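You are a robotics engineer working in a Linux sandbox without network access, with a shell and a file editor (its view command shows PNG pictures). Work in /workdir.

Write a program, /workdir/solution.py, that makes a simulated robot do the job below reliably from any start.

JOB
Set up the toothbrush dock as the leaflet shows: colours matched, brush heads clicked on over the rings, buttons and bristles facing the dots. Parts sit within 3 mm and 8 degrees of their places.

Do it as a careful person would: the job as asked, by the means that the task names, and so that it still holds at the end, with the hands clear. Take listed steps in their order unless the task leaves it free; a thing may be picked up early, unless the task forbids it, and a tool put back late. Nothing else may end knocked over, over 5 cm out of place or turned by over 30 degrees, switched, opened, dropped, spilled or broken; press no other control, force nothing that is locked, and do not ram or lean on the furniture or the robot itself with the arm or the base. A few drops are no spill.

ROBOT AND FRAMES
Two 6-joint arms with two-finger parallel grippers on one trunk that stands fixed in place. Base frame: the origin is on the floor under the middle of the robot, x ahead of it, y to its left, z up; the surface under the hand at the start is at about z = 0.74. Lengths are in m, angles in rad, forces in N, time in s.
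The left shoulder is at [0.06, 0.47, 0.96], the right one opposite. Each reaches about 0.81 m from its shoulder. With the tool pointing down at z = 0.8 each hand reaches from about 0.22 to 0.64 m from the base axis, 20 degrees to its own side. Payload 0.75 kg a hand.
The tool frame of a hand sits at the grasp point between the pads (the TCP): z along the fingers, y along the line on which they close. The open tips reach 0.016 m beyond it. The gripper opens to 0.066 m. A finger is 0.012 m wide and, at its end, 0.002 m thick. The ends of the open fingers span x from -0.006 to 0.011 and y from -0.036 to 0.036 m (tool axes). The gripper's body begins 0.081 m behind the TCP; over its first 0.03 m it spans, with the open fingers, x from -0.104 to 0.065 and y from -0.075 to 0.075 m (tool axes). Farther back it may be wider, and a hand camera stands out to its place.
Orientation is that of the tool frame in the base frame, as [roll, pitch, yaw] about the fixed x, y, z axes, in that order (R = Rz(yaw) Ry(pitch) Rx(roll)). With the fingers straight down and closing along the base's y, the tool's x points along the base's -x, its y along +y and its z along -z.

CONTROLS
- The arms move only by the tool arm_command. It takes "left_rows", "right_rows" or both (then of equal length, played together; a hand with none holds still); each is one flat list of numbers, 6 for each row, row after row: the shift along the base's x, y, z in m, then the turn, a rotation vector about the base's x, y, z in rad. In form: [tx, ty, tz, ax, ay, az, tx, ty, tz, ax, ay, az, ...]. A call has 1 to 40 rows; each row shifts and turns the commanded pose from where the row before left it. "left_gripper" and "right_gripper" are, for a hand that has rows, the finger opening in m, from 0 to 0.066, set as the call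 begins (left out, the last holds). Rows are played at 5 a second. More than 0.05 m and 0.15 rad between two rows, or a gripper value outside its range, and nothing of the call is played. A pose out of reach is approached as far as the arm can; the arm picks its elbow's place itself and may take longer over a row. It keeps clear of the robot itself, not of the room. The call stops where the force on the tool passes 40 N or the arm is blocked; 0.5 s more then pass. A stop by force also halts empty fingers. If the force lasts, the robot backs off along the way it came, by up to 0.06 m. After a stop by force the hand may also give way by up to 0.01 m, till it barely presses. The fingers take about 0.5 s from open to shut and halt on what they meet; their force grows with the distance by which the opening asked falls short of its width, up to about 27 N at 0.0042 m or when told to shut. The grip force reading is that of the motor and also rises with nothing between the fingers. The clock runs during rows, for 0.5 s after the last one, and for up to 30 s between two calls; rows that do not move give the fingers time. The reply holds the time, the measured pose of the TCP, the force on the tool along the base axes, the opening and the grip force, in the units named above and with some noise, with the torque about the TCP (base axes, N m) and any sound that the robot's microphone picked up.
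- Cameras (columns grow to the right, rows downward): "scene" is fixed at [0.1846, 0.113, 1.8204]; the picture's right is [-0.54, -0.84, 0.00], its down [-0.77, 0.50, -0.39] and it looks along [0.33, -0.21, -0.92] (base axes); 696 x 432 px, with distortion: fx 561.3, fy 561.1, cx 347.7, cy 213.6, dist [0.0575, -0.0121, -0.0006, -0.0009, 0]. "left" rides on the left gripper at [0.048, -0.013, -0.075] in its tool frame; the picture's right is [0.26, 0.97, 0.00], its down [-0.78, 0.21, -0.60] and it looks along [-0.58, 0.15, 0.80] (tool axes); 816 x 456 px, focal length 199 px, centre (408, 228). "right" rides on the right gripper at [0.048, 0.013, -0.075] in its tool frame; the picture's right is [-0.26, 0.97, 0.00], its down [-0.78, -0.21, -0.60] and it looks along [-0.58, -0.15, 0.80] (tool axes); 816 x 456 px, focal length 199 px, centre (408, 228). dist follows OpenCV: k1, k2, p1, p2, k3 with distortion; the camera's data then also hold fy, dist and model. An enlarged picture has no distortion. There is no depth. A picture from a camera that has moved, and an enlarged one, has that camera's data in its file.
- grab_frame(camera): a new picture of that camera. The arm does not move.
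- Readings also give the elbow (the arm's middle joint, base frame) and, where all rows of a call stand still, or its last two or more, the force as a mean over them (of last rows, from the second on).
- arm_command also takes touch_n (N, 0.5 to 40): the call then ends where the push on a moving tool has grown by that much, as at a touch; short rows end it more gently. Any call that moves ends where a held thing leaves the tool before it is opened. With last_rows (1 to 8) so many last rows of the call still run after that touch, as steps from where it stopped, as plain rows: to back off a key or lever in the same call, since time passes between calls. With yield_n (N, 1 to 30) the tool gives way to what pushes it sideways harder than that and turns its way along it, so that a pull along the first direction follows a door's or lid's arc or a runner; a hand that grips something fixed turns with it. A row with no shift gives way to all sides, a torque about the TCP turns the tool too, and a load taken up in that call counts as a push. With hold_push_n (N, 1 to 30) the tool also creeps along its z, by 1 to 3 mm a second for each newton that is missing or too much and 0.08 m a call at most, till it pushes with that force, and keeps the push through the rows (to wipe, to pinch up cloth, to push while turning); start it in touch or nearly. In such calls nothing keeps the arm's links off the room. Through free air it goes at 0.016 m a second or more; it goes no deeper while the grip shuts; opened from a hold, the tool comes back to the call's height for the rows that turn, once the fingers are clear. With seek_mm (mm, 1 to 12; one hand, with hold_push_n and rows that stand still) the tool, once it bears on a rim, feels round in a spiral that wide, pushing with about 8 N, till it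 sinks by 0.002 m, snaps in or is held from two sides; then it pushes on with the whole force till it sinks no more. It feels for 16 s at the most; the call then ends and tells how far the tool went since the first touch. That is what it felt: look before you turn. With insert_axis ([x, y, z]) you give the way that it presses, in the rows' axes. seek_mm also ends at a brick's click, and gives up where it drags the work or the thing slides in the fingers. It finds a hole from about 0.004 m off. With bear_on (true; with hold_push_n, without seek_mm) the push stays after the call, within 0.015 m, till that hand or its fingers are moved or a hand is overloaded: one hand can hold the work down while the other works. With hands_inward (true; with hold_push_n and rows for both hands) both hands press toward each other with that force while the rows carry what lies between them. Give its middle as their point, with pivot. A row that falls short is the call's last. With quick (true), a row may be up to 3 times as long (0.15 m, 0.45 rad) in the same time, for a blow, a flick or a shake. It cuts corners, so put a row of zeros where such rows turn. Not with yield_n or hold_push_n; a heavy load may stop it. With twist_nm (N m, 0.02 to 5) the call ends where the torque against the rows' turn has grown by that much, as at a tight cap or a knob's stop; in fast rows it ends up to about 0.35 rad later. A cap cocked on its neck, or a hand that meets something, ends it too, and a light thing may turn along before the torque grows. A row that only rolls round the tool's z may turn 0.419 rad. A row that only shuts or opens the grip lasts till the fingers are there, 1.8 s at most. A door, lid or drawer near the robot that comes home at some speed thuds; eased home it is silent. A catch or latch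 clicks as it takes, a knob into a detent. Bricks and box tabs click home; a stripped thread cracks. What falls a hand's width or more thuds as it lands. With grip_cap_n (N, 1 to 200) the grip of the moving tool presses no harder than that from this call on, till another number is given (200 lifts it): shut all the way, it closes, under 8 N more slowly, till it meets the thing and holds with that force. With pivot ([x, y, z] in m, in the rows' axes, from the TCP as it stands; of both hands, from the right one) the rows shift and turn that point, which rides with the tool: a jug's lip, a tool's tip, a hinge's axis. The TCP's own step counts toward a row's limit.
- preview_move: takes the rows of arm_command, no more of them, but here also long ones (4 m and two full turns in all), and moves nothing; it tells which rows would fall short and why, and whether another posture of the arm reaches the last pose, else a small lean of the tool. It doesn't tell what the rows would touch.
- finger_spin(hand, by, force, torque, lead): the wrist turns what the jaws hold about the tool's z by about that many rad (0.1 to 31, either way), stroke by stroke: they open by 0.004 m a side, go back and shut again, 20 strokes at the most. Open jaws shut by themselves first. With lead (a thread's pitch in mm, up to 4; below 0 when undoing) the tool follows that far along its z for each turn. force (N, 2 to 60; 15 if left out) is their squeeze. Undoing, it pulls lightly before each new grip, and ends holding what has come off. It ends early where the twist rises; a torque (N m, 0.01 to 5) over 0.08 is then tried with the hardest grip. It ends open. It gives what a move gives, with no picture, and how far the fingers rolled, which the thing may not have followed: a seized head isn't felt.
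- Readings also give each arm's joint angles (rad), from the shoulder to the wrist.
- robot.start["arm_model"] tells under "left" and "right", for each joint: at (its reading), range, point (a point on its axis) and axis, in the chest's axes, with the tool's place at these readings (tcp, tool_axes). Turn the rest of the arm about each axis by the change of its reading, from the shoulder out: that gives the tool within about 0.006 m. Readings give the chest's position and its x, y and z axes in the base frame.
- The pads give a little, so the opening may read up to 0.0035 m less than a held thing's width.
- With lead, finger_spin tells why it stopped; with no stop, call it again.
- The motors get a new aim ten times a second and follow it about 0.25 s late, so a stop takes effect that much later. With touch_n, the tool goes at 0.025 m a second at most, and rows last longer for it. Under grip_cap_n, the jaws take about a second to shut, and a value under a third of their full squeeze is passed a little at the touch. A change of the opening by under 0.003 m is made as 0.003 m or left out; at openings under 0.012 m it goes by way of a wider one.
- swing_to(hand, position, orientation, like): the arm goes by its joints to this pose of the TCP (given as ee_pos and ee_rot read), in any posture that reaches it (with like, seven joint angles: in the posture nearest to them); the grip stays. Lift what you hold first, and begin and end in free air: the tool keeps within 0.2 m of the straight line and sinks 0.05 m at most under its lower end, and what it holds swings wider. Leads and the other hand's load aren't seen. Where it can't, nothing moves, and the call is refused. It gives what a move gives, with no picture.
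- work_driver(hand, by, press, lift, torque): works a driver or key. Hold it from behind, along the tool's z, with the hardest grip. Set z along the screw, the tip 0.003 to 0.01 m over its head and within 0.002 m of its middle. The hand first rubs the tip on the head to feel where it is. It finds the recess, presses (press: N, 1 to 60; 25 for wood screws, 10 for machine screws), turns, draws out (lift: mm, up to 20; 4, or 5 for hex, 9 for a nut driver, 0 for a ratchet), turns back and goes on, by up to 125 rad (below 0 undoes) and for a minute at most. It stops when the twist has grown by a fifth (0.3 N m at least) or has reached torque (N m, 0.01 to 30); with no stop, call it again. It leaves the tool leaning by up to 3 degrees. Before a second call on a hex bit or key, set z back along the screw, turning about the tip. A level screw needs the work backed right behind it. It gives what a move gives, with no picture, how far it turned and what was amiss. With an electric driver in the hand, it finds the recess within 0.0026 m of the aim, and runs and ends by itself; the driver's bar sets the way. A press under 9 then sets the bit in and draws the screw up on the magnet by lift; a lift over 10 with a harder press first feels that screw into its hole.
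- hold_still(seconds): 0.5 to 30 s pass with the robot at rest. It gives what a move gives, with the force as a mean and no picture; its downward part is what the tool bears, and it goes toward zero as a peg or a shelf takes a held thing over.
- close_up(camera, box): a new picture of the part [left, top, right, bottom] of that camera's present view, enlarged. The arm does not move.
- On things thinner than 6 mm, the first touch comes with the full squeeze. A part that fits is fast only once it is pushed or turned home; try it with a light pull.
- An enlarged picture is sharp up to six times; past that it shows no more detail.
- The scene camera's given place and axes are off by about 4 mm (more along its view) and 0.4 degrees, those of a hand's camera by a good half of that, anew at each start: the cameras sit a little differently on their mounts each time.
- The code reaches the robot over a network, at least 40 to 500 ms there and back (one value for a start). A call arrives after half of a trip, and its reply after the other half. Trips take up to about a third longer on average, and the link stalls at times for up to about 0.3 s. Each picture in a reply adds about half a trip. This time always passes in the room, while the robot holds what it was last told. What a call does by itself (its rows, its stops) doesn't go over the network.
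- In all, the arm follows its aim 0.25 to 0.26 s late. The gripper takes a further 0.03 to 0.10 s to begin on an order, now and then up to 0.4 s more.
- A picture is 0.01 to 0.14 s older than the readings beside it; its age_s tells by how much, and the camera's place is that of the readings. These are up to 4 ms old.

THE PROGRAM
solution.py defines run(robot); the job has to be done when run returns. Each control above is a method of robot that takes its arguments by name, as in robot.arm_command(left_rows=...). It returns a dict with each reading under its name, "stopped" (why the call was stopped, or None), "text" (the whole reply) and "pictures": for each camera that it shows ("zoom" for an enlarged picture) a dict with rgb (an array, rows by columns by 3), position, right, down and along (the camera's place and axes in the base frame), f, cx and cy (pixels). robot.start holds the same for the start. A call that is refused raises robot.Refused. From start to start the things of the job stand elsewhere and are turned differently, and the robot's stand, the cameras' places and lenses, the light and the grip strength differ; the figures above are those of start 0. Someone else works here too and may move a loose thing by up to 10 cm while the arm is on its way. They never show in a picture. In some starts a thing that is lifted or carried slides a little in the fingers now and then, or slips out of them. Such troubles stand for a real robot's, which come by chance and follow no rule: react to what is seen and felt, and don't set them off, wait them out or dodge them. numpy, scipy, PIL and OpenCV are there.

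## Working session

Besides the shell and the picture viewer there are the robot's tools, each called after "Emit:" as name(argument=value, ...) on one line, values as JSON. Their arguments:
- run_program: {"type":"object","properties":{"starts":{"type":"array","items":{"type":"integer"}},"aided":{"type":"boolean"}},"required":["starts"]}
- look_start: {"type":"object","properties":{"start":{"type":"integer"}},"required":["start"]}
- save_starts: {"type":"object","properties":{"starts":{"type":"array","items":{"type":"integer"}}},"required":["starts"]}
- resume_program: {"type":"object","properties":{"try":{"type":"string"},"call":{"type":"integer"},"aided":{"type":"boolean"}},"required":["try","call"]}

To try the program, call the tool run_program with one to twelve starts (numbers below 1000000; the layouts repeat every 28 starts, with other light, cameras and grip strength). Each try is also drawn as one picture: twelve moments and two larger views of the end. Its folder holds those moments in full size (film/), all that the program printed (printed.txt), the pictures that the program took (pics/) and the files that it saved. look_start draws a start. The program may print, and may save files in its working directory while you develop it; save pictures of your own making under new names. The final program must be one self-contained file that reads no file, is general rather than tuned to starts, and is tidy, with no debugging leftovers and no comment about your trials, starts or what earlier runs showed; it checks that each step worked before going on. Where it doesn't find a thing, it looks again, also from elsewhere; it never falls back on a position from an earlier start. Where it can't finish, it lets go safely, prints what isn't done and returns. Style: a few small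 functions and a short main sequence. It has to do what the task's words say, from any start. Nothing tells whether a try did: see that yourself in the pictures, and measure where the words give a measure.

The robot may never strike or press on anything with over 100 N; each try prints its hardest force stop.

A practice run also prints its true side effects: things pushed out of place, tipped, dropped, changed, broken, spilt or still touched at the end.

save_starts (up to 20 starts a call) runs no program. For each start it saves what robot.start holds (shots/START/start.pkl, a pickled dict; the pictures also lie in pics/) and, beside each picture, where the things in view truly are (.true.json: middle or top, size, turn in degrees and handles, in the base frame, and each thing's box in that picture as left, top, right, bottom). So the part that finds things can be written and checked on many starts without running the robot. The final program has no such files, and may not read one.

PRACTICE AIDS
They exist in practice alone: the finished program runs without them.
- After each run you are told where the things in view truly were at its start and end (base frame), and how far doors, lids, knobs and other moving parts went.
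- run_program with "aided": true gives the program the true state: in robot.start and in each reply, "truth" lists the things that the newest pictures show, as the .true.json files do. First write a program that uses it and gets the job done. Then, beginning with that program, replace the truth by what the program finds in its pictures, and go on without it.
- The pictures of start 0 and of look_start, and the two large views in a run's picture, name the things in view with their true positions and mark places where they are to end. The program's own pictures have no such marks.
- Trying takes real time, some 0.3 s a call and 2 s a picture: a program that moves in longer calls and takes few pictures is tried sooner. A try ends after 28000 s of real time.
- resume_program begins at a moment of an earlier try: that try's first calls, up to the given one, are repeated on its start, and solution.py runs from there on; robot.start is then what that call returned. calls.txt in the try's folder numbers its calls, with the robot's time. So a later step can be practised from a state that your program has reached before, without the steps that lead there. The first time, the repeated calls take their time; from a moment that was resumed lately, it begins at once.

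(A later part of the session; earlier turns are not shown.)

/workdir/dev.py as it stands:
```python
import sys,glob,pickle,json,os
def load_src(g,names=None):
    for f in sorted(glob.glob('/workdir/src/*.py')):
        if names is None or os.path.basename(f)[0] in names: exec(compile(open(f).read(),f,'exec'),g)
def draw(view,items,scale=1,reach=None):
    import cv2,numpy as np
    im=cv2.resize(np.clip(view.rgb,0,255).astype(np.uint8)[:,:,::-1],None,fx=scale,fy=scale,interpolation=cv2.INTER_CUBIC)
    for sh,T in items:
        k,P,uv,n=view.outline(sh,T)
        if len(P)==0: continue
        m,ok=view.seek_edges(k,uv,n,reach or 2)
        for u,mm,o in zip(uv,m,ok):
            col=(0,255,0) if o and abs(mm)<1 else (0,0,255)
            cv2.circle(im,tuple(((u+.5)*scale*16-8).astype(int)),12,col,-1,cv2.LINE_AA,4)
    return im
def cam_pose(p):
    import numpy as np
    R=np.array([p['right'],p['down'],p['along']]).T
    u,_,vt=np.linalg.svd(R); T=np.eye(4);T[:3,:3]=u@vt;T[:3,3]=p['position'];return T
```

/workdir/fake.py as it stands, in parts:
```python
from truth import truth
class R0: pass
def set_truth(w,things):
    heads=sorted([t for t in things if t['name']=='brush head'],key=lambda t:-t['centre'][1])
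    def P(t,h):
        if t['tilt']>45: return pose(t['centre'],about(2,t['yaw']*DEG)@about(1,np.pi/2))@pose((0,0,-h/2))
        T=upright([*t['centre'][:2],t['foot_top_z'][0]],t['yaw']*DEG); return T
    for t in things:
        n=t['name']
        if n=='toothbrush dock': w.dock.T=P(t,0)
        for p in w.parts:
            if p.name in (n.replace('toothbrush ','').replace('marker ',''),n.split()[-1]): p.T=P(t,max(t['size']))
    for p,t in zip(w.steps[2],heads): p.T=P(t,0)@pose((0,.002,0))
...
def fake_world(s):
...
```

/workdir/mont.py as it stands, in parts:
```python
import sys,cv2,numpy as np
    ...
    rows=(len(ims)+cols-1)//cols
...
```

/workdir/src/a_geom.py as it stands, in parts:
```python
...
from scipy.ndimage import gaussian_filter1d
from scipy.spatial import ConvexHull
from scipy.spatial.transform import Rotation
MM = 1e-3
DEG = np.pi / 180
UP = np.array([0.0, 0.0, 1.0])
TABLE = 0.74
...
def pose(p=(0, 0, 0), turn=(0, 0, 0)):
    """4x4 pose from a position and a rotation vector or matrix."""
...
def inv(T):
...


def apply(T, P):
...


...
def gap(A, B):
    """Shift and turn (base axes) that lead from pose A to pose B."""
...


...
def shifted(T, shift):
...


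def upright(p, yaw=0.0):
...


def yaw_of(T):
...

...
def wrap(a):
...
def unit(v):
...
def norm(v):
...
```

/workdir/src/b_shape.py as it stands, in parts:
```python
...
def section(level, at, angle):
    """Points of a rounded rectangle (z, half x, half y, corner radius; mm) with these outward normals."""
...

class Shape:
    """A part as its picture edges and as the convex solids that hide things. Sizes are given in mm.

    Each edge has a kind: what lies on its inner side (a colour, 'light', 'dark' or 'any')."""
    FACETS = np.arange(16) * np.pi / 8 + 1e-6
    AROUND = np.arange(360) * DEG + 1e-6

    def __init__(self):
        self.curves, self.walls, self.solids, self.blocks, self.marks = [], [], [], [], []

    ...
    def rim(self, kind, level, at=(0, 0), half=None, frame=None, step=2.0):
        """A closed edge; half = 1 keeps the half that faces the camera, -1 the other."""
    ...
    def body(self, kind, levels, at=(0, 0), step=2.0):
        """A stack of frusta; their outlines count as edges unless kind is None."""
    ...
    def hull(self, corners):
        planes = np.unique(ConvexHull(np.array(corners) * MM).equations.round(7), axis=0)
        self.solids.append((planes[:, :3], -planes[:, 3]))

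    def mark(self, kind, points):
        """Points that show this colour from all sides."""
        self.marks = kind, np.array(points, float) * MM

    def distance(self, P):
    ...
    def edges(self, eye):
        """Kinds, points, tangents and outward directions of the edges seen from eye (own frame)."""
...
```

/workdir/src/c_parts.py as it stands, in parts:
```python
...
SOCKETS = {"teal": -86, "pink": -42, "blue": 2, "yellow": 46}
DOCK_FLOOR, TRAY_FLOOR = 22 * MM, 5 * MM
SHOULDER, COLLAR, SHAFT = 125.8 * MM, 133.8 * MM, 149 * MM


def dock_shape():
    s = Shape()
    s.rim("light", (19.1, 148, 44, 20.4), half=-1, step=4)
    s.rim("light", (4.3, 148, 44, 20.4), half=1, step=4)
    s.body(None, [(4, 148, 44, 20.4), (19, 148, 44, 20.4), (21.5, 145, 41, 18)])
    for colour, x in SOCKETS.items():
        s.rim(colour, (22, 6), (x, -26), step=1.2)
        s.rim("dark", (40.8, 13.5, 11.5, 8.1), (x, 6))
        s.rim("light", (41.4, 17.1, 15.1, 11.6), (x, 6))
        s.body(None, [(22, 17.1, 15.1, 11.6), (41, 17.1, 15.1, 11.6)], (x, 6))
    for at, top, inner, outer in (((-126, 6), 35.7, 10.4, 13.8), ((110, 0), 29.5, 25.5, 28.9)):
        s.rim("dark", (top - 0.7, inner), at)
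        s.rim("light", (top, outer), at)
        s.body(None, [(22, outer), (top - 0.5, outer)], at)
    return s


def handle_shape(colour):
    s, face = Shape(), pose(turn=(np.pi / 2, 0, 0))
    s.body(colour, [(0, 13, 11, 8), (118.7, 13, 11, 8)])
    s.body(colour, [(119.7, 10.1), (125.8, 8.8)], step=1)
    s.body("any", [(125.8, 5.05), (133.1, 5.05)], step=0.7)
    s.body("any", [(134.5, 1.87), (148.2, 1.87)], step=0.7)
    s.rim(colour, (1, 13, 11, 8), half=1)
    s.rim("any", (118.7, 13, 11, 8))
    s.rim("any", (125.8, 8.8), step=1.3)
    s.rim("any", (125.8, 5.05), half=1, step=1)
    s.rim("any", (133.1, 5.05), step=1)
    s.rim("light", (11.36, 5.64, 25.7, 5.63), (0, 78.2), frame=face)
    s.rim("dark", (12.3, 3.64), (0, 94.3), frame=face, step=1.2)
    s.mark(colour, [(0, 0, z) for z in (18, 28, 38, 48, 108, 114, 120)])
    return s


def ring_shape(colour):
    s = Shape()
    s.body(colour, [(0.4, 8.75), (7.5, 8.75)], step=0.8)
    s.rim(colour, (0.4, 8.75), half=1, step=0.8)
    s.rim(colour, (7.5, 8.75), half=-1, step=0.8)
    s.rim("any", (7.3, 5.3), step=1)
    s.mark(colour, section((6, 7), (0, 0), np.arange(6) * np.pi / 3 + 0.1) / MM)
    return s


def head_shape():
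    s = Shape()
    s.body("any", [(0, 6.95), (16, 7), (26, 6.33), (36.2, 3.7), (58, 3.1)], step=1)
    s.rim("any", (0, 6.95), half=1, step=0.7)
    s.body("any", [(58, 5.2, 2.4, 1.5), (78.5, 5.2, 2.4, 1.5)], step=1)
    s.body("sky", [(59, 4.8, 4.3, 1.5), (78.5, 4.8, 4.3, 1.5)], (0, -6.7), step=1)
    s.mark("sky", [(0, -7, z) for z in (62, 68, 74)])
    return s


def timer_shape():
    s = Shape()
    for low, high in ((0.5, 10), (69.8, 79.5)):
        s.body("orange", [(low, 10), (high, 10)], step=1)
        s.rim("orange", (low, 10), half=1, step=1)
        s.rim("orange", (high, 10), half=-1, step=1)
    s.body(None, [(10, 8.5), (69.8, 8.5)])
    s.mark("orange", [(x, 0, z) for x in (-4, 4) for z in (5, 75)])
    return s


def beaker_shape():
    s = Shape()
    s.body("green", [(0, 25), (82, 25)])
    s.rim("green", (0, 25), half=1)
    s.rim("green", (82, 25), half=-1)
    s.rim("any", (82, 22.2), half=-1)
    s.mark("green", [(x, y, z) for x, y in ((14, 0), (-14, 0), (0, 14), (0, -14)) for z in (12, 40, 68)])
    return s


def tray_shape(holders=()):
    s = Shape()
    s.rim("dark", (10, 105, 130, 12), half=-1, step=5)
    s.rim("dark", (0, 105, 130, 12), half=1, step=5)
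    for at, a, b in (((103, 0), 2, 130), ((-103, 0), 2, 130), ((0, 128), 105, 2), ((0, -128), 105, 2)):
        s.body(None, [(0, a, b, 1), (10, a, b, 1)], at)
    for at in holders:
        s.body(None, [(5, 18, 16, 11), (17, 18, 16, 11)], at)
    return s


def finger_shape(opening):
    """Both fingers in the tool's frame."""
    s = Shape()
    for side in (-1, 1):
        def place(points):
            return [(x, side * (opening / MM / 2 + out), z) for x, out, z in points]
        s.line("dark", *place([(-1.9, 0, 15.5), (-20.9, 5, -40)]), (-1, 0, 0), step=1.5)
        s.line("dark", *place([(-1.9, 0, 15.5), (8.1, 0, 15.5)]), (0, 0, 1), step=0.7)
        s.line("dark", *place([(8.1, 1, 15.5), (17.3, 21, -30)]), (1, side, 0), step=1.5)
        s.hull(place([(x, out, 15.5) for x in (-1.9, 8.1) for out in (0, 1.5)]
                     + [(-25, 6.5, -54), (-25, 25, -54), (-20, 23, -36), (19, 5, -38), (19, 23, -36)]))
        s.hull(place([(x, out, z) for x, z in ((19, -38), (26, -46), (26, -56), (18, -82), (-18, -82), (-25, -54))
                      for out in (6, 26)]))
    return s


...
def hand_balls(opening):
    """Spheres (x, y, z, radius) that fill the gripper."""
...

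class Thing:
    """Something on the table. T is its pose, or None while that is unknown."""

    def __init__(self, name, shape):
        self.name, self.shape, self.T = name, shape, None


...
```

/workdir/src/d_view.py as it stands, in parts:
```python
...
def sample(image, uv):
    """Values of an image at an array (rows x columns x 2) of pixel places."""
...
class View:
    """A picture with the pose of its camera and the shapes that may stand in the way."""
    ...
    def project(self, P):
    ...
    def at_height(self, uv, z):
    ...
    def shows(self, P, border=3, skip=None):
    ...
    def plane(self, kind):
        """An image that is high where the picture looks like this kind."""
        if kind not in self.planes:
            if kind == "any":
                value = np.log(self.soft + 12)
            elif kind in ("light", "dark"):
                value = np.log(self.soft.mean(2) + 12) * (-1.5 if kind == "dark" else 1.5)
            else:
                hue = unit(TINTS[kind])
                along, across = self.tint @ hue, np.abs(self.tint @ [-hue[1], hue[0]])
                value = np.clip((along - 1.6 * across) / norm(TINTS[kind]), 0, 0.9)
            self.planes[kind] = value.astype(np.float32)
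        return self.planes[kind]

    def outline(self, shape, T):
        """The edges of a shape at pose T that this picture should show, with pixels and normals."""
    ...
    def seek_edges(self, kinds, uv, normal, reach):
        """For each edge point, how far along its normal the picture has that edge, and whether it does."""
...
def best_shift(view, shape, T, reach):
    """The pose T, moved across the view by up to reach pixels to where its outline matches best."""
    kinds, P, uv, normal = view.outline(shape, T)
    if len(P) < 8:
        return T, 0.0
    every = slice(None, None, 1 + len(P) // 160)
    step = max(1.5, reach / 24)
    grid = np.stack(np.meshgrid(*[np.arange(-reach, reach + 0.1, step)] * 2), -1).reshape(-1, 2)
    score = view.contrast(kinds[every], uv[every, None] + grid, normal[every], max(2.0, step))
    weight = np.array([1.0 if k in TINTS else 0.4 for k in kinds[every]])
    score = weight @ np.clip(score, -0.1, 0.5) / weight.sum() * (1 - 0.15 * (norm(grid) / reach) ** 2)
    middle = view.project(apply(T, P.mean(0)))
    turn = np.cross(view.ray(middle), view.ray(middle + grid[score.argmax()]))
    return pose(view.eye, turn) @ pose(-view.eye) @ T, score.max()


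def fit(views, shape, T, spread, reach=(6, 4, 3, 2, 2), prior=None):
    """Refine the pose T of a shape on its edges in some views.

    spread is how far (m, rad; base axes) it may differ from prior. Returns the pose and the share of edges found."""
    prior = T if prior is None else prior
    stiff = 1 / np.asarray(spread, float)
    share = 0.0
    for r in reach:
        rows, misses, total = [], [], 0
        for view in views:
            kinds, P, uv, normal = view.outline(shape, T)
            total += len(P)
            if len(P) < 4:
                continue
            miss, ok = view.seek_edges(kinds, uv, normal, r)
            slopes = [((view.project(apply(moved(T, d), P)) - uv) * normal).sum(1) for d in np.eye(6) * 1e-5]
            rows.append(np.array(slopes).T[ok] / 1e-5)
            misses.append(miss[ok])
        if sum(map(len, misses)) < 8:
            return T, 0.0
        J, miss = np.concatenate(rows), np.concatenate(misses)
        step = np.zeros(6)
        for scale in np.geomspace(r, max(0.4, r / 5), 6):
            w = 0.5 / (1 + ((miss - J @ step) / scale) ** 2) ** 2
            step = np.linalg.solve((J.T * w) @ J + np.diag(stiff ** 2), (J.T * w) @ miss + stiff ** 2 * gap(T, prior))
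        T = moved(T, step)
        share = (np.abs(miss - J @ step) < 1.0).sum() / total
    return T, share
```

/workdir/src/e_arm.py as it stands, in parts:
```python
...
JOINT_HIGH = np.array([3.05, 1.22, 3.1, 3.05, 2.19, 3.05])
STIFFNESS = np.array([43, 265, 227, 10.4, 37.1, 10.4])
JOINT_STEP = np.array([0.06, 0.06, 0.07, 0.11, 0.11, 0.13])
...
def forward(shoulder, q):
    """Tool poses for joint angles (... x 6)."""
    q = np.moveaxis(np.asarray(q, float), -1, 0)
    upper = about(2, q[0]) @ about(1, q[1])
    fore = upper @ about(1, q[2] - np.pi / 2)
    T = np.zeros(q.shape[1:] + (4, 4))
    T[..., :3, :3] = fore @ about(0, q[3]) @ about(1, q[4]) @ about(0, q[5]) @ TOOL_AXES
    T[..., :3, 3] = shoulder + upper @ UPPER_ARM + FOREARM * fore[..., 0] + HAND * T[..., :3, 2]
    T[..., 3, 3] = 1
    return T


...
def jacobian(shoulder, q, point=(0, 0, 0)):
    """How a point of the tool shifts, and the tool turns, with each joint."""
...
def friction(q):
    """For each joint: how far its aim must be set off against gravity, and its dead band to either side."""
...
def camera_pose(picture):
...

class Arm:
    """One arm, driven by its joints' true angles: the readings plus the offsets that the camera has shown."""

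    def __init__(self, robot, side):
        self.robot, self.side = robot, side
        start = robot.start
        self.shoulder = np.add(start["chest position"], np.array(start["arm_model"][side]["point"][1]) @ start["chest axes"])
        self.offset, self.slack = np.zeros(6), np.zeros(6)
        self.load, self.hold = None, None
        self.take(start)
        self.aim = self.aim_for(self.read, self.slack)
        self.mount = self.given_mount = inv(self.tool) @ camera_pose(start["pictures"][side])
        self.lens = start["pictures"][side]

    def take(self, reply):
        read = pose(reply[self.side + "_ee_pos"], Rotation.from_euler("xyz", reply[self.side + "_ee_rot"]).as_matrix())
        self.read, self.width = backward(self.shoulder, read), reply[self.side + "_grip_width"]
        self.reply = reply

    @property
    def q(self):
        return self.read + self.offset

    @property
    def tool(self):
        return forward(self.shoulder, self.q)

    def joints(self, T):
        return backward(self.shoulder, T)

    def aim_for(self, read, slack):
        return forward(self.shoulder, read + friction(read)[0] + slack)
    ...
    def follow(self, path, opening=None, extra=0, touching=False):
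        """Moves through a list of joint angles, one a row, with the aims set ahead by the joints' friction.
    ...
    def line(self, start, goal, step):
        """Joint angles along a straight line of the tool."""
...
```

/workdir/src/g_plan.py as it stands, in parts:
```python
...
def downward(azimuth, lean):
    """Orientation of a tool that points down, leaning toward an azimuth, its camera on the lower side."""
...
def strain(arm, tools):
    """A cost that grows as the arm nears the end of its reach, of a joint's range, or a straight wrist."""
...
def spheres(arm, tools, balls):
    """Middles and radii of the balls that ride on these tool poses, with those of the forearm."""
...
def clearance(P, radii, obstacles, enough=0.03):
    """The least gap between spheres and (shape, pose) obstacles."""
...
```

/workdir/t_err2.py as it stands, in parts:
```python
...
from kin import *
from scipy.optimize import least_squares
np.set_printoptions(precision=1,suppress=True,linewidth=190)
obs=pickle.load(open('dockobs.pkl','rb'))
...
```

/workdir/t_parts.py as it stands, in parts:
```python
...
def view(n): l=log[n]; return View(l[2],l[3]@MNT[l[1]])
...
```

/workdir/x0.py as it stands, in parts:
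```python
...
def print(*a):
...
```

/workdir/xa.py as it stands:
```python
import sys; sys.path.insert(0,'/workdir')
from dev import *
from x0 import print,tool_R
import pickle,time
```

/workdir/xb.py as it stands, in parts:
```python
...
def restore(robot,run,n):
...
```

```bash
cd /workdir && cat > t_k.py <<'E'
exec(open('/workdir/xa.py').read()); load_src(globals(),'abcdefgh')
from builtins import print
np.set_printoptions(precision=2,suppress=True,linewidth=170)
L=pickle.load(open('runs/021_start27/log.pkl','rb'))[:-1]
D=np.array([(a-r) for s,a,r,W,sh,o in L]); Tq=np.array([-jacobian(sh,r).T@W for s,a,r,W,sh,o in L])
sag=np.array([friction(r)[0] for s,a,r,W,sh,o in L])
print((D-sag)*1e3); print(Tq)
for j in range(6):
    c=np.polyfit(D[:,j]-sag[:,j],Tq[:,j],1); print(j+1,'K %.1f off %.2f rms %.3f'%(*c,np.std(np.polyval(c,D[:,j]-sag[:,j])-Tq[:,j])))
print(L[0][2],friction(L[0][2])[1]*1e3)
E
python3 t_k.py
```

```text
[[  1.92  14.32  -5.94  -8.02   7.86   8.51]
 [  3.23  23.9   -6.58 -14.47  11.07  16.14]
 [  3.86  32.26  -2.97 -14.35  11.35   8.26]
 [  2.64  33.55   3.97 -12.64   8.05   5.83]
 [  0.74  39.86   6.5   -9.27  14.23   0.1 ]
 [ -0.21  46.99  11.19 -18.78  18.21   7.79]
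 [ -2.03  55.73  15.79 -15.96  18.16   6.36]
 [ -2.66  63.12  16.18 -17.42  20.62   8.12]
 [ -3.42  69.1   23.43 -16.1   18.34  -1.23]
 [ -4.21  76.1   26.76 -18.68  19.86   0.87]
 [ -5.48  84.13  31.58 -18.44  23.62  -1.23]
 [ -6.51  92.28  37.04 -19.14  25.37  -4.38]
 [ -5.88 100.94  39.98 -28.5   29.96   4.52]]
[[ 0.22 -0.61 -1.09  0.2  -0.69  0.04]
 [-0.71  0.18 -0.87 -0.12 -0.83  0.  ]
 [-0.79  2.27  0.38 -0.3  -0.58 -0.02]
 [-0.87  2.91  0.52 -0.39 -0.77 -0.03]
 [-0.06  5.79  2.71 -0.34  0.17  0.  ]
 [-0.87  8.95  5.51 -0.85  1.4  -0.04]
 [-0.21 11.64  7.51 -0.85  2.09 -0.05]
 [-1.07 10.92  7.44 -0.98  2.24 -0.01]
 [-0.78 13.55  8.3  -1.04  1.95 -0.01]
 [ 0.18 17.65 12.31 -1.17  3.84 -0.04]
 [-0.54 19.14 12.5  -1.34  3.43 -0.02]
 [-0.35 19.89 12.45 -1.29  3.17  0.01]
 [-1.17 25.25 17.04 -1.94  4.92 -0.02]]
1 K 3.6 off -0.54 rms 0.440
2 K 300.4 off -6.34 rms 1.112
3 K 365.9 off 0.97 rms 1.111
4 K 104.8 off 0.91 rms 0.234
5 K 277.5 off -3.27 rms 0.580
6 K 0.2 off -0.02 rms 0.024
[ 0.78  0.77  0.91  0.26  0.95 -0.43] [ 2.   22.85 10.26  1.5   1.5   1.5 ]
```

```bash
cd /workdir
python3 mont.py v/a.png 3 0.62 $(for s in 1 4 7 12 16 21; do echo shots/$s/pics/000_left.png; done) $(for s in 1 4 7 12 16 21; do echo shots/$s/pics/000_right.png; done)
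```

```text
(no output)
```

View /workdir/v/a.png

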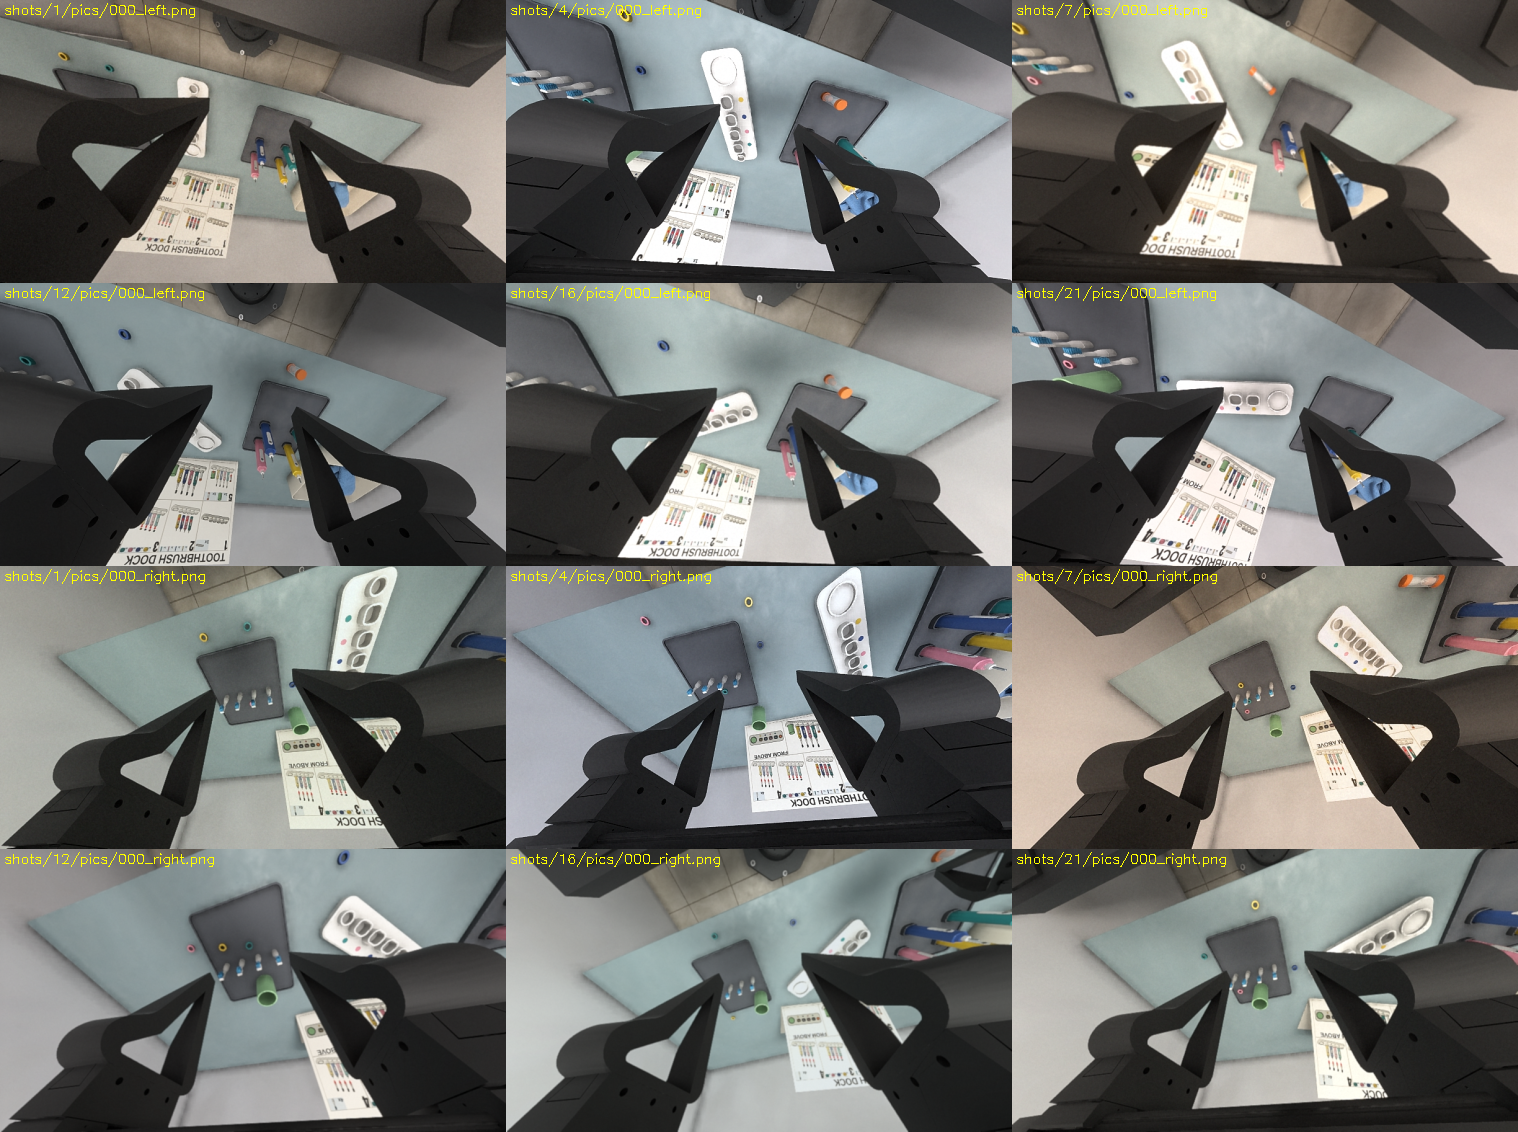

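```bash
cd /workdir && mkdir -p old && cp -r src old/src1 && python3 - <<'E'
p='src/b_shape.py'; s=open(p).read()
s=s.replace('''    def mark(self, kind, points):
        """Points that show this colour from all sides."""
        self.marks = kind, np.array(points, float) * MM
''','''    def mark(self, kind, inside, outside):
        """Points that show this colour from all sides, and points around that should not."""
        for points, weight in ((inside, 1), (outside, -0.8)):
            self.marks += [(kind, np.array(p) * MM, weight / len(points)) for p in points]
''')
s=s.replace('''class Shape:
''','''def circle(radius, z, n=6, at=(0, 0)):
    angle = (np.arange(n) + 0.2) * 2 * np.pi / n
    return list(np.c_[at[0] + radius * np.cos(angle), at[1] + radius * np.sin(angle), np.full(n, z)])


class Shape:
''')
open(p,'w').write(s)

p='src/c_parts.py'; s=open(p).read()
s=s.replace('''        s.rim("dark", (40.8, 13.5, 11.5, 8.1), (x, 6))
''','''        s.mark(colour, circle(2, 22, 3, (x, -26)), circle(14, 22, 4, (x, -26)))
        s.rim("dark", (40.8, 13.5, 11.5, 8.1), (x, 6))
''')
s=s.replace('''s.mark(colour, [(0, 0, z) for z in (18, 28, 38, 48, 108, 114, 120)])''',
 '''s.mark(colour, circle(7, 20, 2) + circle(7, 45, 3) + circle(7, 112, 3) + [(0, 0, 8), (0, 0, 120)],
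           circle(26, 60, 4) + [(0, 0, -20), (0, 0, 150)])''')
s=s.replace('''s.mark(colour, section((6, 7), (0, 0), np.arange(6) * np.pi / 3 + 0.1) / MM)''','''s.mark(colour, circle(7, 5), circle(18, 4))''')
s=s.replace('''s.mark("sky", [(0, -7, z) for z in (62, 68, 74)])''','''s.mark("sky", [(0, -6, z) for z in (62, 69, 76)], circle(18, 69, 4) + [(0, -6, 45)])''')
s=s.replace('''s.mark("orange", [(x, 0, z) for x in (-4, 4) for z in (5, 75)])''','''s.mark("orange", circle(5, 5, 3) + circle(5, 75, 3), circle(22, 5, 3) + circle(22, 75, 3))''')
s=s.replace('''s.mark("green", [(x, y, z) for x, y in ((14, 0), (-14, 0), (0, 14), (0, -14)) for z in (12, 40, 68)])''',
 '''s.mark("green", circle(19, 6) + circle(19, 76), circle(40, 6) + circle(40, 76))''')
a=s.index('def tray_shape'); b=s.index('def finger_shape')
s=s[:a]+'''def tray_shape():
    s = Shape()
    s.rim("dark", (10, 105, 130, 12), half=-1, step=5)
    s.rim("dark", (0, 105, 130, 12), half=1, step=5)
    for at, a, b in (((103, 0), 2, 130), ((-103, 0), 2, 130), ((0, 128), 105, 2), ((0, -128), 105, 2)):
        s.body(None, [(0, a, b, 1), (10, a, b, 1)], at)
    border = np.array([(x, y, 0) for x in (-1, -0.4, 0.4, 1) for y in (-1, -0.4, 0.4, 1) if max(abs(x), abs(y)) == 1])
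    s.mark("shade", border * [95, 120, 0], border * [117, 142, 0])
    return s


def stand_shape(a, b, r, height):
    s = Shape()
    s.body(None, [(0, a, b, r), (height, a, b, r)])
    return s


'''+s[b:]
a=s.index('class Thing:')
s=s[:a]+'''def standing(turns, span=2 * np.pi):
    return [upright(0 * UP, span * k / turns) for k in range(turns)]


def lying(radius, rolls=(0,), turns=36):
    return [T @ pose(UP * radius * MM, (np.pi / 2, 0, 0)) @ pose(turn=UP * roll * DEG) for T in standing(turns) for roll in rolls]


class Thing:
    """Something on the table, with the stances in which it may rest.

    Its pose T is None while unknown, and follows what carries it."""

    def __init__(self, name, shape, stances=()):
        self.name, self.shape, self.stances = name, shape, stances
        self.kind, self.carrier, self.place = name.split()[-1], None, None

    @property
    def T(self):
        if self.carrier is None:
            return self.place
        return None if self.carrier.T is None else self.carrier.T @ self.place

    def put(self, T, carrier=None):
        self.carrier, self.place = carrier, T if carrier is None else inv(carrier.T) @ T


class Part(Thing):
    """A thing to be seated. grips lists (height, width, turns about its axis in degrees) for the fingers."""

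    def __init__(self, name, shape, stances, grips, pad=6, squeeze=200, keyed=False):
        super().__init__(name, shape, stances)
        self.grips, self.pad, self.squeeze, self.keyed = grips, pad * MM, squeeze, keyed
        self.facing, self.failed = 0.0, []


class Seat:
    """A place on a base for one of some parts, reached by an insertion of this depth."""

    def __init__(self, name, base, at, depth, parts):
        self.name, self.base, self.at, self.depth, self.parts = name, base, pose(np.array(at) * MM), depth * MM, parts
        self.part = None

    @property
    def T(self):
        return None if self.base.T is None else self.base.T @ self.at


def leaflet_steps(dock):
    """The seats, grouped by the leaflet's steps."""
    any_turn, once = range(0, 360, 15), standing(1)
    handle_grips = [(z, 26, (90, 270)) for z in (106, 80, 58)] + [(z, 22, (0, 180)) for z in (110, 74, 56)]
    handles = {c: Part(c + " handle", handle_shape(c), once + lying(11), handle_grips, keyed=True) for c in SOCKETS}
    rings = {c: Part(c + " ring", ring_shape(c), once, [(4, 17.5, any_turn)], pad=12) for c in SOCKETS}
    heads = [Part("head", head_shape(), standing(8) + lying(7, (90, 270)), [(12, 14, any_turn)], pad=9, keyed=True)
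             for _ in SOCKETS]
    beaker = Part("beaker", beaker_shape(), once + lying(25), [(z, 50, any_turn) for z in (68, 50)], squeeze=10)
    timer = Part("timer", timer_shape(), once + lying(10), [(74, 20, any_turn)], pad=8)
    return [[Seat(c + " handle", dock, (x, 6, 22), 20, [handles[c]]) for c, x in SOCKETS.items()],
            [Seat(c + " ring", handles[c], (0, 0, 125.8), 23.2, [rings[c]]) for c in SOCKETS],
            [Seat(c + " brush head", handles[c], (0, 0, 133.8), 15.2, heads) for c in SOCKETS],
            [Seat("beaker", dock, (110, 0, 22), 8, [beaker]), Seat("timer", dock, (-126, 6, 22), 14, [timer])]]
'''
s=s.replace('''SHOULDER, COLLAR, SHAFT = 125.8 * MM, 133.8 * MM, 149 * MM
''','')
open(p,'w').write(s)

p='src/d_view.py'; s=open(p).read()
s=s.replace('''            else:
                hue = unit''','''            elif kind == "shade":
                level = np.log(self.soft.mean(2) + 12)
                value = np.clip((np.percentile(level[:len(level) // 2], 60) - level) / 0.5, 0, 0.9)
            else:
                hue = unit''')
a=s.index('    middle = view.project(apply(T, P.mean(0)))'); b=s.index('def fit(')
s=s[:a]+'''    middle = apply(T, P.mean(0))
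    ray = view.ray(view.project(middle) + grid[score.argmax()])
    return shifted(T, view.eye + ray * norm(middle - view.eye) - middle)


'''+s[b:]
s=s.replace('''        return T, 0.0
    every''','''        return T
    every''')
s+='''

def support(view, shape, T):
    """How many edge points of a shape the picture shows where they belong, and how many it should show."""
    kinds, _, uv, normal = view.outline(shape, T)
    if len(uv) == 0:
        return 0, 0
    miss, ok = view.seek_edges(kinds, uv, normal, 2)
    return (ok & (np.abs(miss) < 1)).sum(), len(uv)


def colour_score(view, shape, T):
    """How well the colours match the marks of a shape, up to 0.9."""
    total = sum(weight * sample(view.plane(kind), view.project(apply(T, p))[None, None])[0, 0] for kind, p, weight in shape.marks)
    return total / len({kind for kind, _, _ in shape.marks})


def proposals(view, thing, known, count):
    """The poses on the table, near the camera, at which the colours of a wide view suit a thing best."""
    cell = 3 * MM
    xs, ys = (view.eye[i] + np.arange(-130, 131) * cell for i in (0, 1))
    grid = np.stack(np.meshgrid(xs, ys, 0, indexing="ij"), -1)[:, :, 0]
    free, levels = np.ones(view.size[::-1], np.float32), {}
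    for points in known:
        cv2.fillConvexPoly(free, cv2.convexHull(np.clip(view.project(points), -2000, 3000).astype(np.int32)), 0)
    free[[0, -1]] = free[:, [0, -1]] = 0

    def level(kind, z):
        if (kind, z) not in levels:
            levels[kind, z] = sample(view.plane(kind) * free, view.project(grid + UP * (TABLE + (z + 1) * cell)))
        return levels[kind, z]

    scores = np.zeros((len(thing.stances),) + grid.shape[:2], np.float32)
    for score, stance in zip(scores, thing.stances):
        for kind, p, weight in thing.shape.marks:
            x, y, z = np.rint(apply(stance, p) / cell).astype(int)
            score += weight * np.roll(level(kind, z), (-x, -y), (0, 1))
    best = scores.max(0) / len({kind for kind, _, _ in thing.shape.marks})
    best[(norm(grid[..., :2] - view.eye[:2]) > 0.33) | (grid[..., 0] > 0.8) | (grid[..., 0] < 0.22)] = 0
    found = []
    while len(found) < count and best.max() > 0.12:
        i, j = np.unravel_index(best.argmax(), best.shape)
        found.append((best[i, j], shifted(thing.stances[scores[:, i, j].argmax()], grid[i, j] + UP * TABLE)))
        best[norm(grid - grid[i, j]) < 0.03] = 0
    return found
'''
open(p,'w').write(s)

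p='src/e_arm.py'; s=open(p).read()
s=s.replace('STIFFNESS = np.array([43, 265, 227, 10.4, 37.1, 10.4])','STIFFNESS = np.array([200, 290, 350, 70, 200, 70])')
s=s.replace('''        self.load, self.hold = None, None
''','''        self.load = None
''')
s=s.replace('''    @property
    def tool(self):
        return forward(self.shoulder, self.q)
''','''    @property
    def T(self):
        """The tool's pose."""
        return forward(self.shoulder, self.q)
''').replace('self.tool','self.T')
open(p,'w').write(s)
E
cat > src/f_world.py <<'E'


# ---------------------------------------------------------------- what stands where

FAR, HIGH = 0.67, TABLE + 0.165


def white_of(rgb):
    """The colour cast of the brightest pixels that are not clipped."""
    pixels = rgb.reshape(-1, 3).astype(float)
    pixels = pixels[pixels.max(1) < 250]
    cast = np.median(pixels[pixels.min(1) >= np.percentile(pixels.min(1), 85)], 0)
    return cast / cast.mean()


def extent(shape, T, margin=0.0):
    """Points all round a shape."""
    balls = shape.balls()
    corners = unit(np.stack(np.meshgrid(*[[-1, 0, 1]] * 3), -1).reshape(-1, 1, 3))
    return apply(T, balls[:, :3] + corners * (balls[:, 3:] + margin)).reshape(-1, 3)


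class World:
    """The arms and all that is known about the things on the table."""

    def __init__(self, robot):
        self.robot = robot
        self.arms = [Arm(robot, side) for side in ("left", "right")]
        self.white = {arm: white_of(arm.lens["rgb"]) for arm in self.arms}
        self.dock = Thing("dock", dock_shape(), standing(120))
        self.trays = [Thing("tray", tray_shape(), standing(45, np.pi)) for _ in range(2)]
        self.steps = leaflet_steps(self.dock)
        self.parts = list(dict.fromkeys(part for step in self.steps for seat in step for part in seat.parts))
        self.stands, self.surveying = [], True

    @property
    def things(self):
        return [thing for thing in [self.dock] + self.trays + self.stands + self.parts if thing.T is not None]

    def obstacles(self, skip=None):
        return [(thing.shape, thing.T) for thing in self.things if thing is not skip]

    def look(self, arm, around=None):
        """A view from an arm's camera: all of it, or enlarged so that it just holds these points."""
        size, zoom = np.array(arm.lens["rgb"].shape[1::-1]), 1
        if around is not None:
            q = apply(inv(arm.T @ arm.mount), around)
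            uv = np.clip(q[:, :2] / np.maximum(q[:, 2:], 0.01) * arm.lens["f"] + size / 2, 0, size)
            zoom = min(6, (size / (np.ptp(uv, axis=0) + 16)).min())
        if zoom < 1.2:
            picture = self.robot.grab_frame(camera=arm.side)["pictures"][arm.side]
        else:
            half = size / zoom / 2
            middle = np.clip((uv.min(0) + uv.max(0)) / 2, half, size - half)
            box = [int(x) for x in (*(middle - half), *(middle + half))]
            picture = self.robot.close_up(camera=arm.side, box=box)["pictures"]["zoom"]
        arm.read = arm.joints(camera_pose(picture) @ inv(arm.given_mount))
        return View(picture, arm.T @ arm.mount, self.white[arm], self.obstacles() + [(finger_shape(arm.width), arm.T)])

    def floor(self, P):
        """The height of the table, tray or dock under these points."""
        height = np.full(np.shape(P)[:-1], TABLE)
        for thing, half, top in [(tray, (0.105, 0.13), TRAY_FLOOR) for tray in self.trays] + [(self.dock, (0.146, 0.042), DOCK_FLOOR)]:
            if thing.T is not None:
                height[(np.abs(apply(inv(thing.T), P)[..., :2]) < half).all(-1)] = TABLE + top
        return height

    def unseen(self, P, radii):
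        """How far spheres reach in where something may stand unseen: behind or beside the work, or low in a survey."""
        height = P[..., 2] - TABLE
        behind = P[..., 0] + radii - (FAR + 0.3 * height)
        beside = np.minimum(np.minimum(P[..., 1] + radii - 0.38, P[..., 0] + radii - 0.5), 0.15 - height + radii)
        low = (HIGH - P[..., 2] + radii) * self.surveying
        return np.maximum(np.maximum(behind, beside), np.maximum(low, 0)).max(-1)

    def free_spots(self, part):
        """Places on the bare table or a tray with room around them."""
        P = np.stack(np.meshgrid(np.arange(0.34, 0.63, 0.035), np.arange(-0.35, 0.36, 0.035), TABLE), -1).reshape(-1, 3)
        P[:, 2] = self.floor(P)
        P = P[P[:, 2] < TABLE + DOCK_FLOOR / 2]
        room = clearance(P[:, None] + UP * 0.008, np.zeros(1), self.obstacles(skip=part), 0.06)
        return P[room > part.shape.balls()[:, 3].max() + 0.022]
E
cat > src/h_move.py <<'E'


# ---------------------------------------------------------------- moving

def hand_and_load(arm, opening=0):
    balls = hand_balls(max(arm.width, opening))
    if arm.load:
        load = arm.load.shape.balls()
        balls = np.r_[balls, np.c_[apply(arm.load.place, load[:, :3]), load[:, 3]]]
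    return balls


def room(world, arm, tools, balls):
    """The least gap, up to 3 cm, that the hand has at these poses."""
    P, radii = spheres(arm, tools, balls)
    above = (P[..., 2] - radii).min(-1) - TABLE
    return np.min([clearance(P, radii, world.obstacles(skip=arm.load)), above, 0.03 - world.unseen(P, radii)], 0)


def travel(world, arm, goal, opening=None):
    """Takes the hand and its load to a pose: up and back as far as needed, across, and down again."""
    balls = hand_and_load(arm, opening or 0)

    def gaps(path):
        return room(world, arm, forward(arm.shoulder, path), balls)

    def ways_out(T):
        """Straight ways from T to places with more room, each with its cost and the room at its end."""
        home = unit((arm.shoulder - T[:3, 3]) * [1, 1, 0])
        for up in (0, 0.03, 0.06, 0.1, 0.14, 0.19):
            for back in (0 * UP, -0.05 * T[:3, 2], 0.05 * home, 0.11 * home):
                shift = UP * up + back
                if not shift.any() or strain(arm, shifted(T, shift)) < NO_WAY:
                    path = np.r_[[arm.joints(T)], arm.line(T, shifted(T, shift), 0.016)]
                    free = gaps(path)
                    yield norm(shift) + 60 * max(min(free[0], 0.012) - MM - free.min(), 0), path, free[-1]

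    outs, ins = list(ways_out(arm.T)), list(ways_out(goal))
    pairs = [(a[0] + b[0] + 20 * max(0.025 - min(a[2], b[2]), 0), a, b) for a in outs for b in ins]
    best, route = np.inf, None
    for bound, a, b in sorted(pairs, key=lambda pair: pair[0]):
        if bound >= best:
            break
        rows = int(np.abs((b[1][-1] - a[1][-1]) / JOINT_STEP).max()) + 2
        across = np.linspace(a[1][-1], b[1][-1], 2 * rows + 1)
        cost = a[0] + b[0] + 20 * max(0.025 - gaps(across).min(), 0)
        if cost < best:
            best, route = cost, np.r_[a[1][1:], across[2::2], b[1][-2::-1]]
    arm.follow(route, opening)


def park(world, arm):
    """Takes a hand up and to its own side, out of the other's way."""
    goal = pose((0.32, arm.shoulder[1], 1.05), downward(0, 20 * DEG))
    if norm(gap(arm.T, goal)[:3]) > 0.05:
        travel(world, arm, goal)


def make_way(world, arm):
    park(world, world.arms[1 - world.arms.index(arm)])


def viewpoint(world, arm, point, distance, azimuth, lean):
    """The cost and tool pose of the best view of a point from about this distance and direction."""
    azimuths, leans, scales = np.meshgrid(TURNS, np.arange(-15, 61, 7.5) * DEG, (0.85, 1, 1.2, 1.45))
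    tools = np.zeros(leans.shape + (4, 4))
    tools[..., :3, :3], tools[..., 3, 3] = downward(azimuths, leans), 1
    sight = arm.mount[:3, 3] + distance * scales[..., None] * unit(np.array([-0.12, 0, 1]))
    tools[..., :3, 3] = point - np.einsum("...ij,...j->...i", tools[..., :3, :3], sight)
    cost = strain(arm, tools) + (wrap(azimuths - azimuth) / 0.4) ** 2 + ((leans - lean) / 0.2) ** 2 + (np.log(scales) / 0.25) ** 2
    best = np.argsort(cost, axis=None)[:200]
    tools, cost = tools.reshape(-1, 4, 4)[best], cost.ravel()[best]
    cost += ((0.03 - room(world, arm, tools, hand_and_load(arm))) / 0.004) ** 2
    return cost.min(), tools[cost.argmin()]


def bearing(arm, point):
    return np.arctan2(*(point - arm.shoulder)[1::-1])


def peer(world, arms, point, distance, turn=0.0, lean=0.0, azimuth=None):
    """Aims the camera of the best placed of some arms at a point. turn counts from the arm's own direction."""
    views = {arm: viewpoint(world, arm, point, distance, bearing(arm, point) + turn if azimuth is None else azimuth, lean)
             for arm in arms}
    arm = min(views, key=lambda arm: views[arm][0])
    make_way(world, arm)
    if views[arm][0] < NO_WAY:
        travel(world, arm, views[arm][1])
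    return arm
E
cat > src/i_find.py <<'E'


# ---------------------------------------------------------------- finding things

POSTS = [(0.46, 0.0), (0.44, 0.27), (0.42, -0.36), (0.58, -0.36), (0.6, 0.22), (0.36, -0.15), (0.34, 0.14), (0.64, -0.12),
         (0.36, -0.52), (0.68, -0.5), (0.36, 0.42), (0.7, 0.05)]
COARSE = (12, 8, 5, 3, 2)


def pixels(view, T, length):
    return length * view.f[0] / norm(T[:3, 3] - view.eye)


def spread_of(shift, height, tilt, yaw):
    return np.array([shift * MM, shift * MM, height * MM, tilt, tilt, yaw])


def middle_of(shape, T):
    return apply(T, shape.balls()[:, :3].mean(0))


def track(view, thing, reach, spread, T=None):
    """Finds a thing again within reach (mm) of its pose. Returns the new pose and the share of its edges found."""
    T = thing.T if T is None else T
    start = best_shift(view, thing.shape, T, max(pixels(view, T, reach * MM), 4))
    return max((fit([view], thing.shape, first, spread, COARSE, T) for first in (start, T)), key=lambda found: found[1])


def examine(world, arm, thing, T, rough=False):
    """Checks a proposed pose in a close-up. Returns the refined pose, or None."""
    shape = thing.shape
    view = world.look(arm, extent(shape, T, 0.015))
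    spread = spread_of(20, 20, 0.08, 0.1) if rough else spread_of(10, 4, 0.02, 0.3)
    rolls = np.arange(8) * 45 * DEG if getattr(thing, "keyed", False) else [0]
    found = []
    for roll in rolls:
        start = T @ pose(turn=UP * roll)
        middle = middle_of(shape, best_shift(view, shape, start, pixels(view, T, 0.014)))
        height = middle_of(shape, start)[2] - TABLE + (world.floor(middle) if thing in world.parts else TABLE)
        start = shifted(start, view.at_height(view.project(middle), height) - middle_of(shape, start))
        placed = fit([view], shape, start, spread, (18,) + COARSE)[0]
        seen, due = support(view, shape, placed)
        found.append((2 * seen - due, seen, due, placed))
    _, seen, due, T = max(found, key=lambda entry: entry[0])
    whole = len(shape.edges(apply(inv(T), view.eye))[1])
    good = seen > 0.55 * due and due > 0.55 * whole and colour_score(view, shape, T) > 0.25
    note(view, thing, T, seen, due, whole, good)
    return T if good else None


def note(*a):
    pass


def silhouettes(world, arm, thing):
    """Groups of points round what is already known, so that it isn't taken for this thing."""
    groups = [extent(part.shape, part.T, 3 * MM) for part in world.parts if part.T is not None]
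    if thing.kind == "tray":
        groups += [apply(tray.T, section((0, 110, 135, 5), (0, 0), Shape.FACETS)) for tray in world.trays if tray.T is not None]
    if world.dock.T is not None and thing is not world.dock:
        groups += [apply(world.dock.T, np.array(circle(9, 22, 8, (x, -26))) * MM) for x in SOCKETS.values()]
    groups += [apply(arm.T, corners) for corners in finger_shape(arm.width).corners]
    eye = arm.T @ arm.mount
    return [points for points in groups if apply(inv(eye), points)[:, 2].min() > 0.005]


def identify(world, arm, view, thing, rough=False):
    """Looks for a thing in a wide view. Returns its pose, or None."""
    for score, T in proposals(view, thing, silhouettes(world, arm, thing), 3):
        T = examine(world, arm, thing, T, rough)
        if T is not None and not any(other.kind == thing.kind and other is not thing and
                                     norm(middle_of(other.shape, other.T) - middle_of(thing.shape, T)) < 0.012
                                     for other in world.things):
            return T
    return None


def search(world, things, near=None, arms=None, rough=False):
    """Looks from one place after another, then from other sides, until these things are found."""
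    posts = [np.array([*post, TABLE]) for post in POSTS]
    if near is not None:
        posts = sorted(posts + [np.array([*near[:2], TABLE])], key=lambda post: norm(post - near))
    for turn, distance in ((0, 0.3), (0.9, 0.26), (-0.9, 0.26)):
        for post in posts:
            if all(thing.T is not None for thing in things):
                return True
            arm = peer(world, arms or world.arms, post, distance, turn)
            view = world.look(arm)
            for thing in things:
                if thing.T is None:
                    thing.put(identify(world, arm, view, thing, rough))
    return all(thing.T is not None for thing in things)


# ---------------------------------------------------------------- calibration

def calibrate_mount(world, arm):
    """Corrects the camera's place on the hand by where it sees the open fingers."""
    fingers = finger_shape(arm.width)
    fingers.solids = []
    view = world.look(arm, apply(arm.T, [(5 * MM, y, z) for y in (-0.047, 0.047) for z in (0.018, -0.02)]))
    view.blockers = []
    T, share = fit([view], fingers, best_shift(view, fingers, arm.T, 20), (2 * MM,) * 3 + (1e-4,) * 3, COARSE, arm.T)
    if share > 0.5:
        arm.mount = inv(T) @ view.T


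def solve_offsets(world, sights):
    """Sets the joint offsets and the dock's pose that best explain all sights of it. Returns the largest miss."""
    def dock(x):
        return upright((x[12], x[13], TABLE), x[14])

    def misses(x):
        offsets = dict(zip(world.arms, (x[:6], x[6:12])))
        return np.array([gap(forward(arm.shoulder, read + offsets[arm]) @ seen, dock(x)) for arm, read, seen in sights])

    first = np.r_[world.arms[0].offset, world.arms[1].offset, world.dock.T[:2, 3], yaw_of(world.dock.T)]
    x = least_squares(lambda x: np.r_[(misses(x) / spread_of(2.5, 2.5, 0.008, 0.008)).ravel(), x[:12] / 0.03], first).x
    world.arms[0].offset, world.arms[1].offset = x[:6], x[6:12]
    world.dock.put(dock(x))
    return norm(misses(x)[:, :3]).max()


def calibrate(world):
    """Finds the dock, and learns the true joint angles and the colour cast from views of it by both hands."""
    dock, sights = world.dock, []
    for arm in world.arms:
        calibrate_mount(world, arm)
    if not search(world, [dock], rough=True):
        raise Failure("the dock was not found")
    for arm in world.arms[::-1]:
        for turn, lean, distance in ((0, 0, 0.3), (0.9, 0.3, 0.27), (0, 0.7, 0.33), (-0.9, 0.3, 0.27), (0, 0.2, 0.4), (0.4, 0, 0.25)):
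            peer(world, [arm], dock.T[:3, 3], distance, turn, lean)
            view = world.look(arm)
            T = identify(world, arm, view, dock, rough=True)
            if T is not None:
                plate = apply(T, np.array([(x, y, 20) for x in range(-130, 131, 4) for y in range(-42, 43, 4)]) * MM)
                world.white[arm] = white_of(sample(view.rgb, view.project(plate[view.shows(plate, skip=dock.shape)])[None]) * world.white[arm])
                sights.append((arm, arm.read, inv(arm.T) @ T))
                miss = solve_offsets(world, sights)
                print("calib", arm.side, miss * 1e3, arm.offset * 1e3, world.white[arm] * 100)
E
python3 - <<'E'
p='/workdir/src/b_shape.py'; s=open(p).read()
s=s.replace("self.curves, self.walls, self.solids, self.blocks, self.marks = [], [], [], [], []","self.curves, self.walls, self.solids, self.blocks, self.corners, self.marks = [], [], [], [], [], []")
s=s.replace('''        planes = np.unique(ConvexHull(np.array(corners) * MM).equations.round(7), axis=0)
''','''        self.corners.append(np.array(corners) * MM)
        planes = np.unique(ConvexHull(self.corners[-1]).equations.round(7), axis=0)
''')
open(p,'w').write(s)
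p='/workdir/src/a_geom.py'; s=open(p).read()
s=s.replace("from scipy.spatial import ConvexHull","from scipy.optimize import least_squares\nfrom scipy.spatial import ConvexHull")
open(p,'w').write(s)
p='/workdir/src/e_arm.py'; s=open(p).read()
s=s.replace('''class Arm:''','''class Failure(Exception):
    """The job cannot be carried on."""


class Arm:''')
open(p,'w').write(s)
E
python3 - <<'E'
exec(open('/workdir/xa.py').read()); load_src(globals(),'abc')
from builtins import print
print(dock_shape().balls()*1e3); print(len(tray_shape().balls()))
E
```

```text
[[   0.      0.     11.5   148.  ]
 [   0.      0.     20.25  148.  ]
 [ -86.      6.     31.5    17.1 ]
 [ -86.      6.     31.5    17.1 ]
 [ -42.      6.     31.5    17.1 ]
 [ -42.      6.     31.5    17.1 ]
 [   2.      6.     31.5    17.1 ]
 [   2.      6.     31.5    17.1 ]
 [  46.      6.     31.5    17.1 ]
 [  46.      6.     31.5    17.1 ]
 [-126.      6.     28.6    13.8 ]
 [ 110.      0.     25.5    28.9 ]]
4
```

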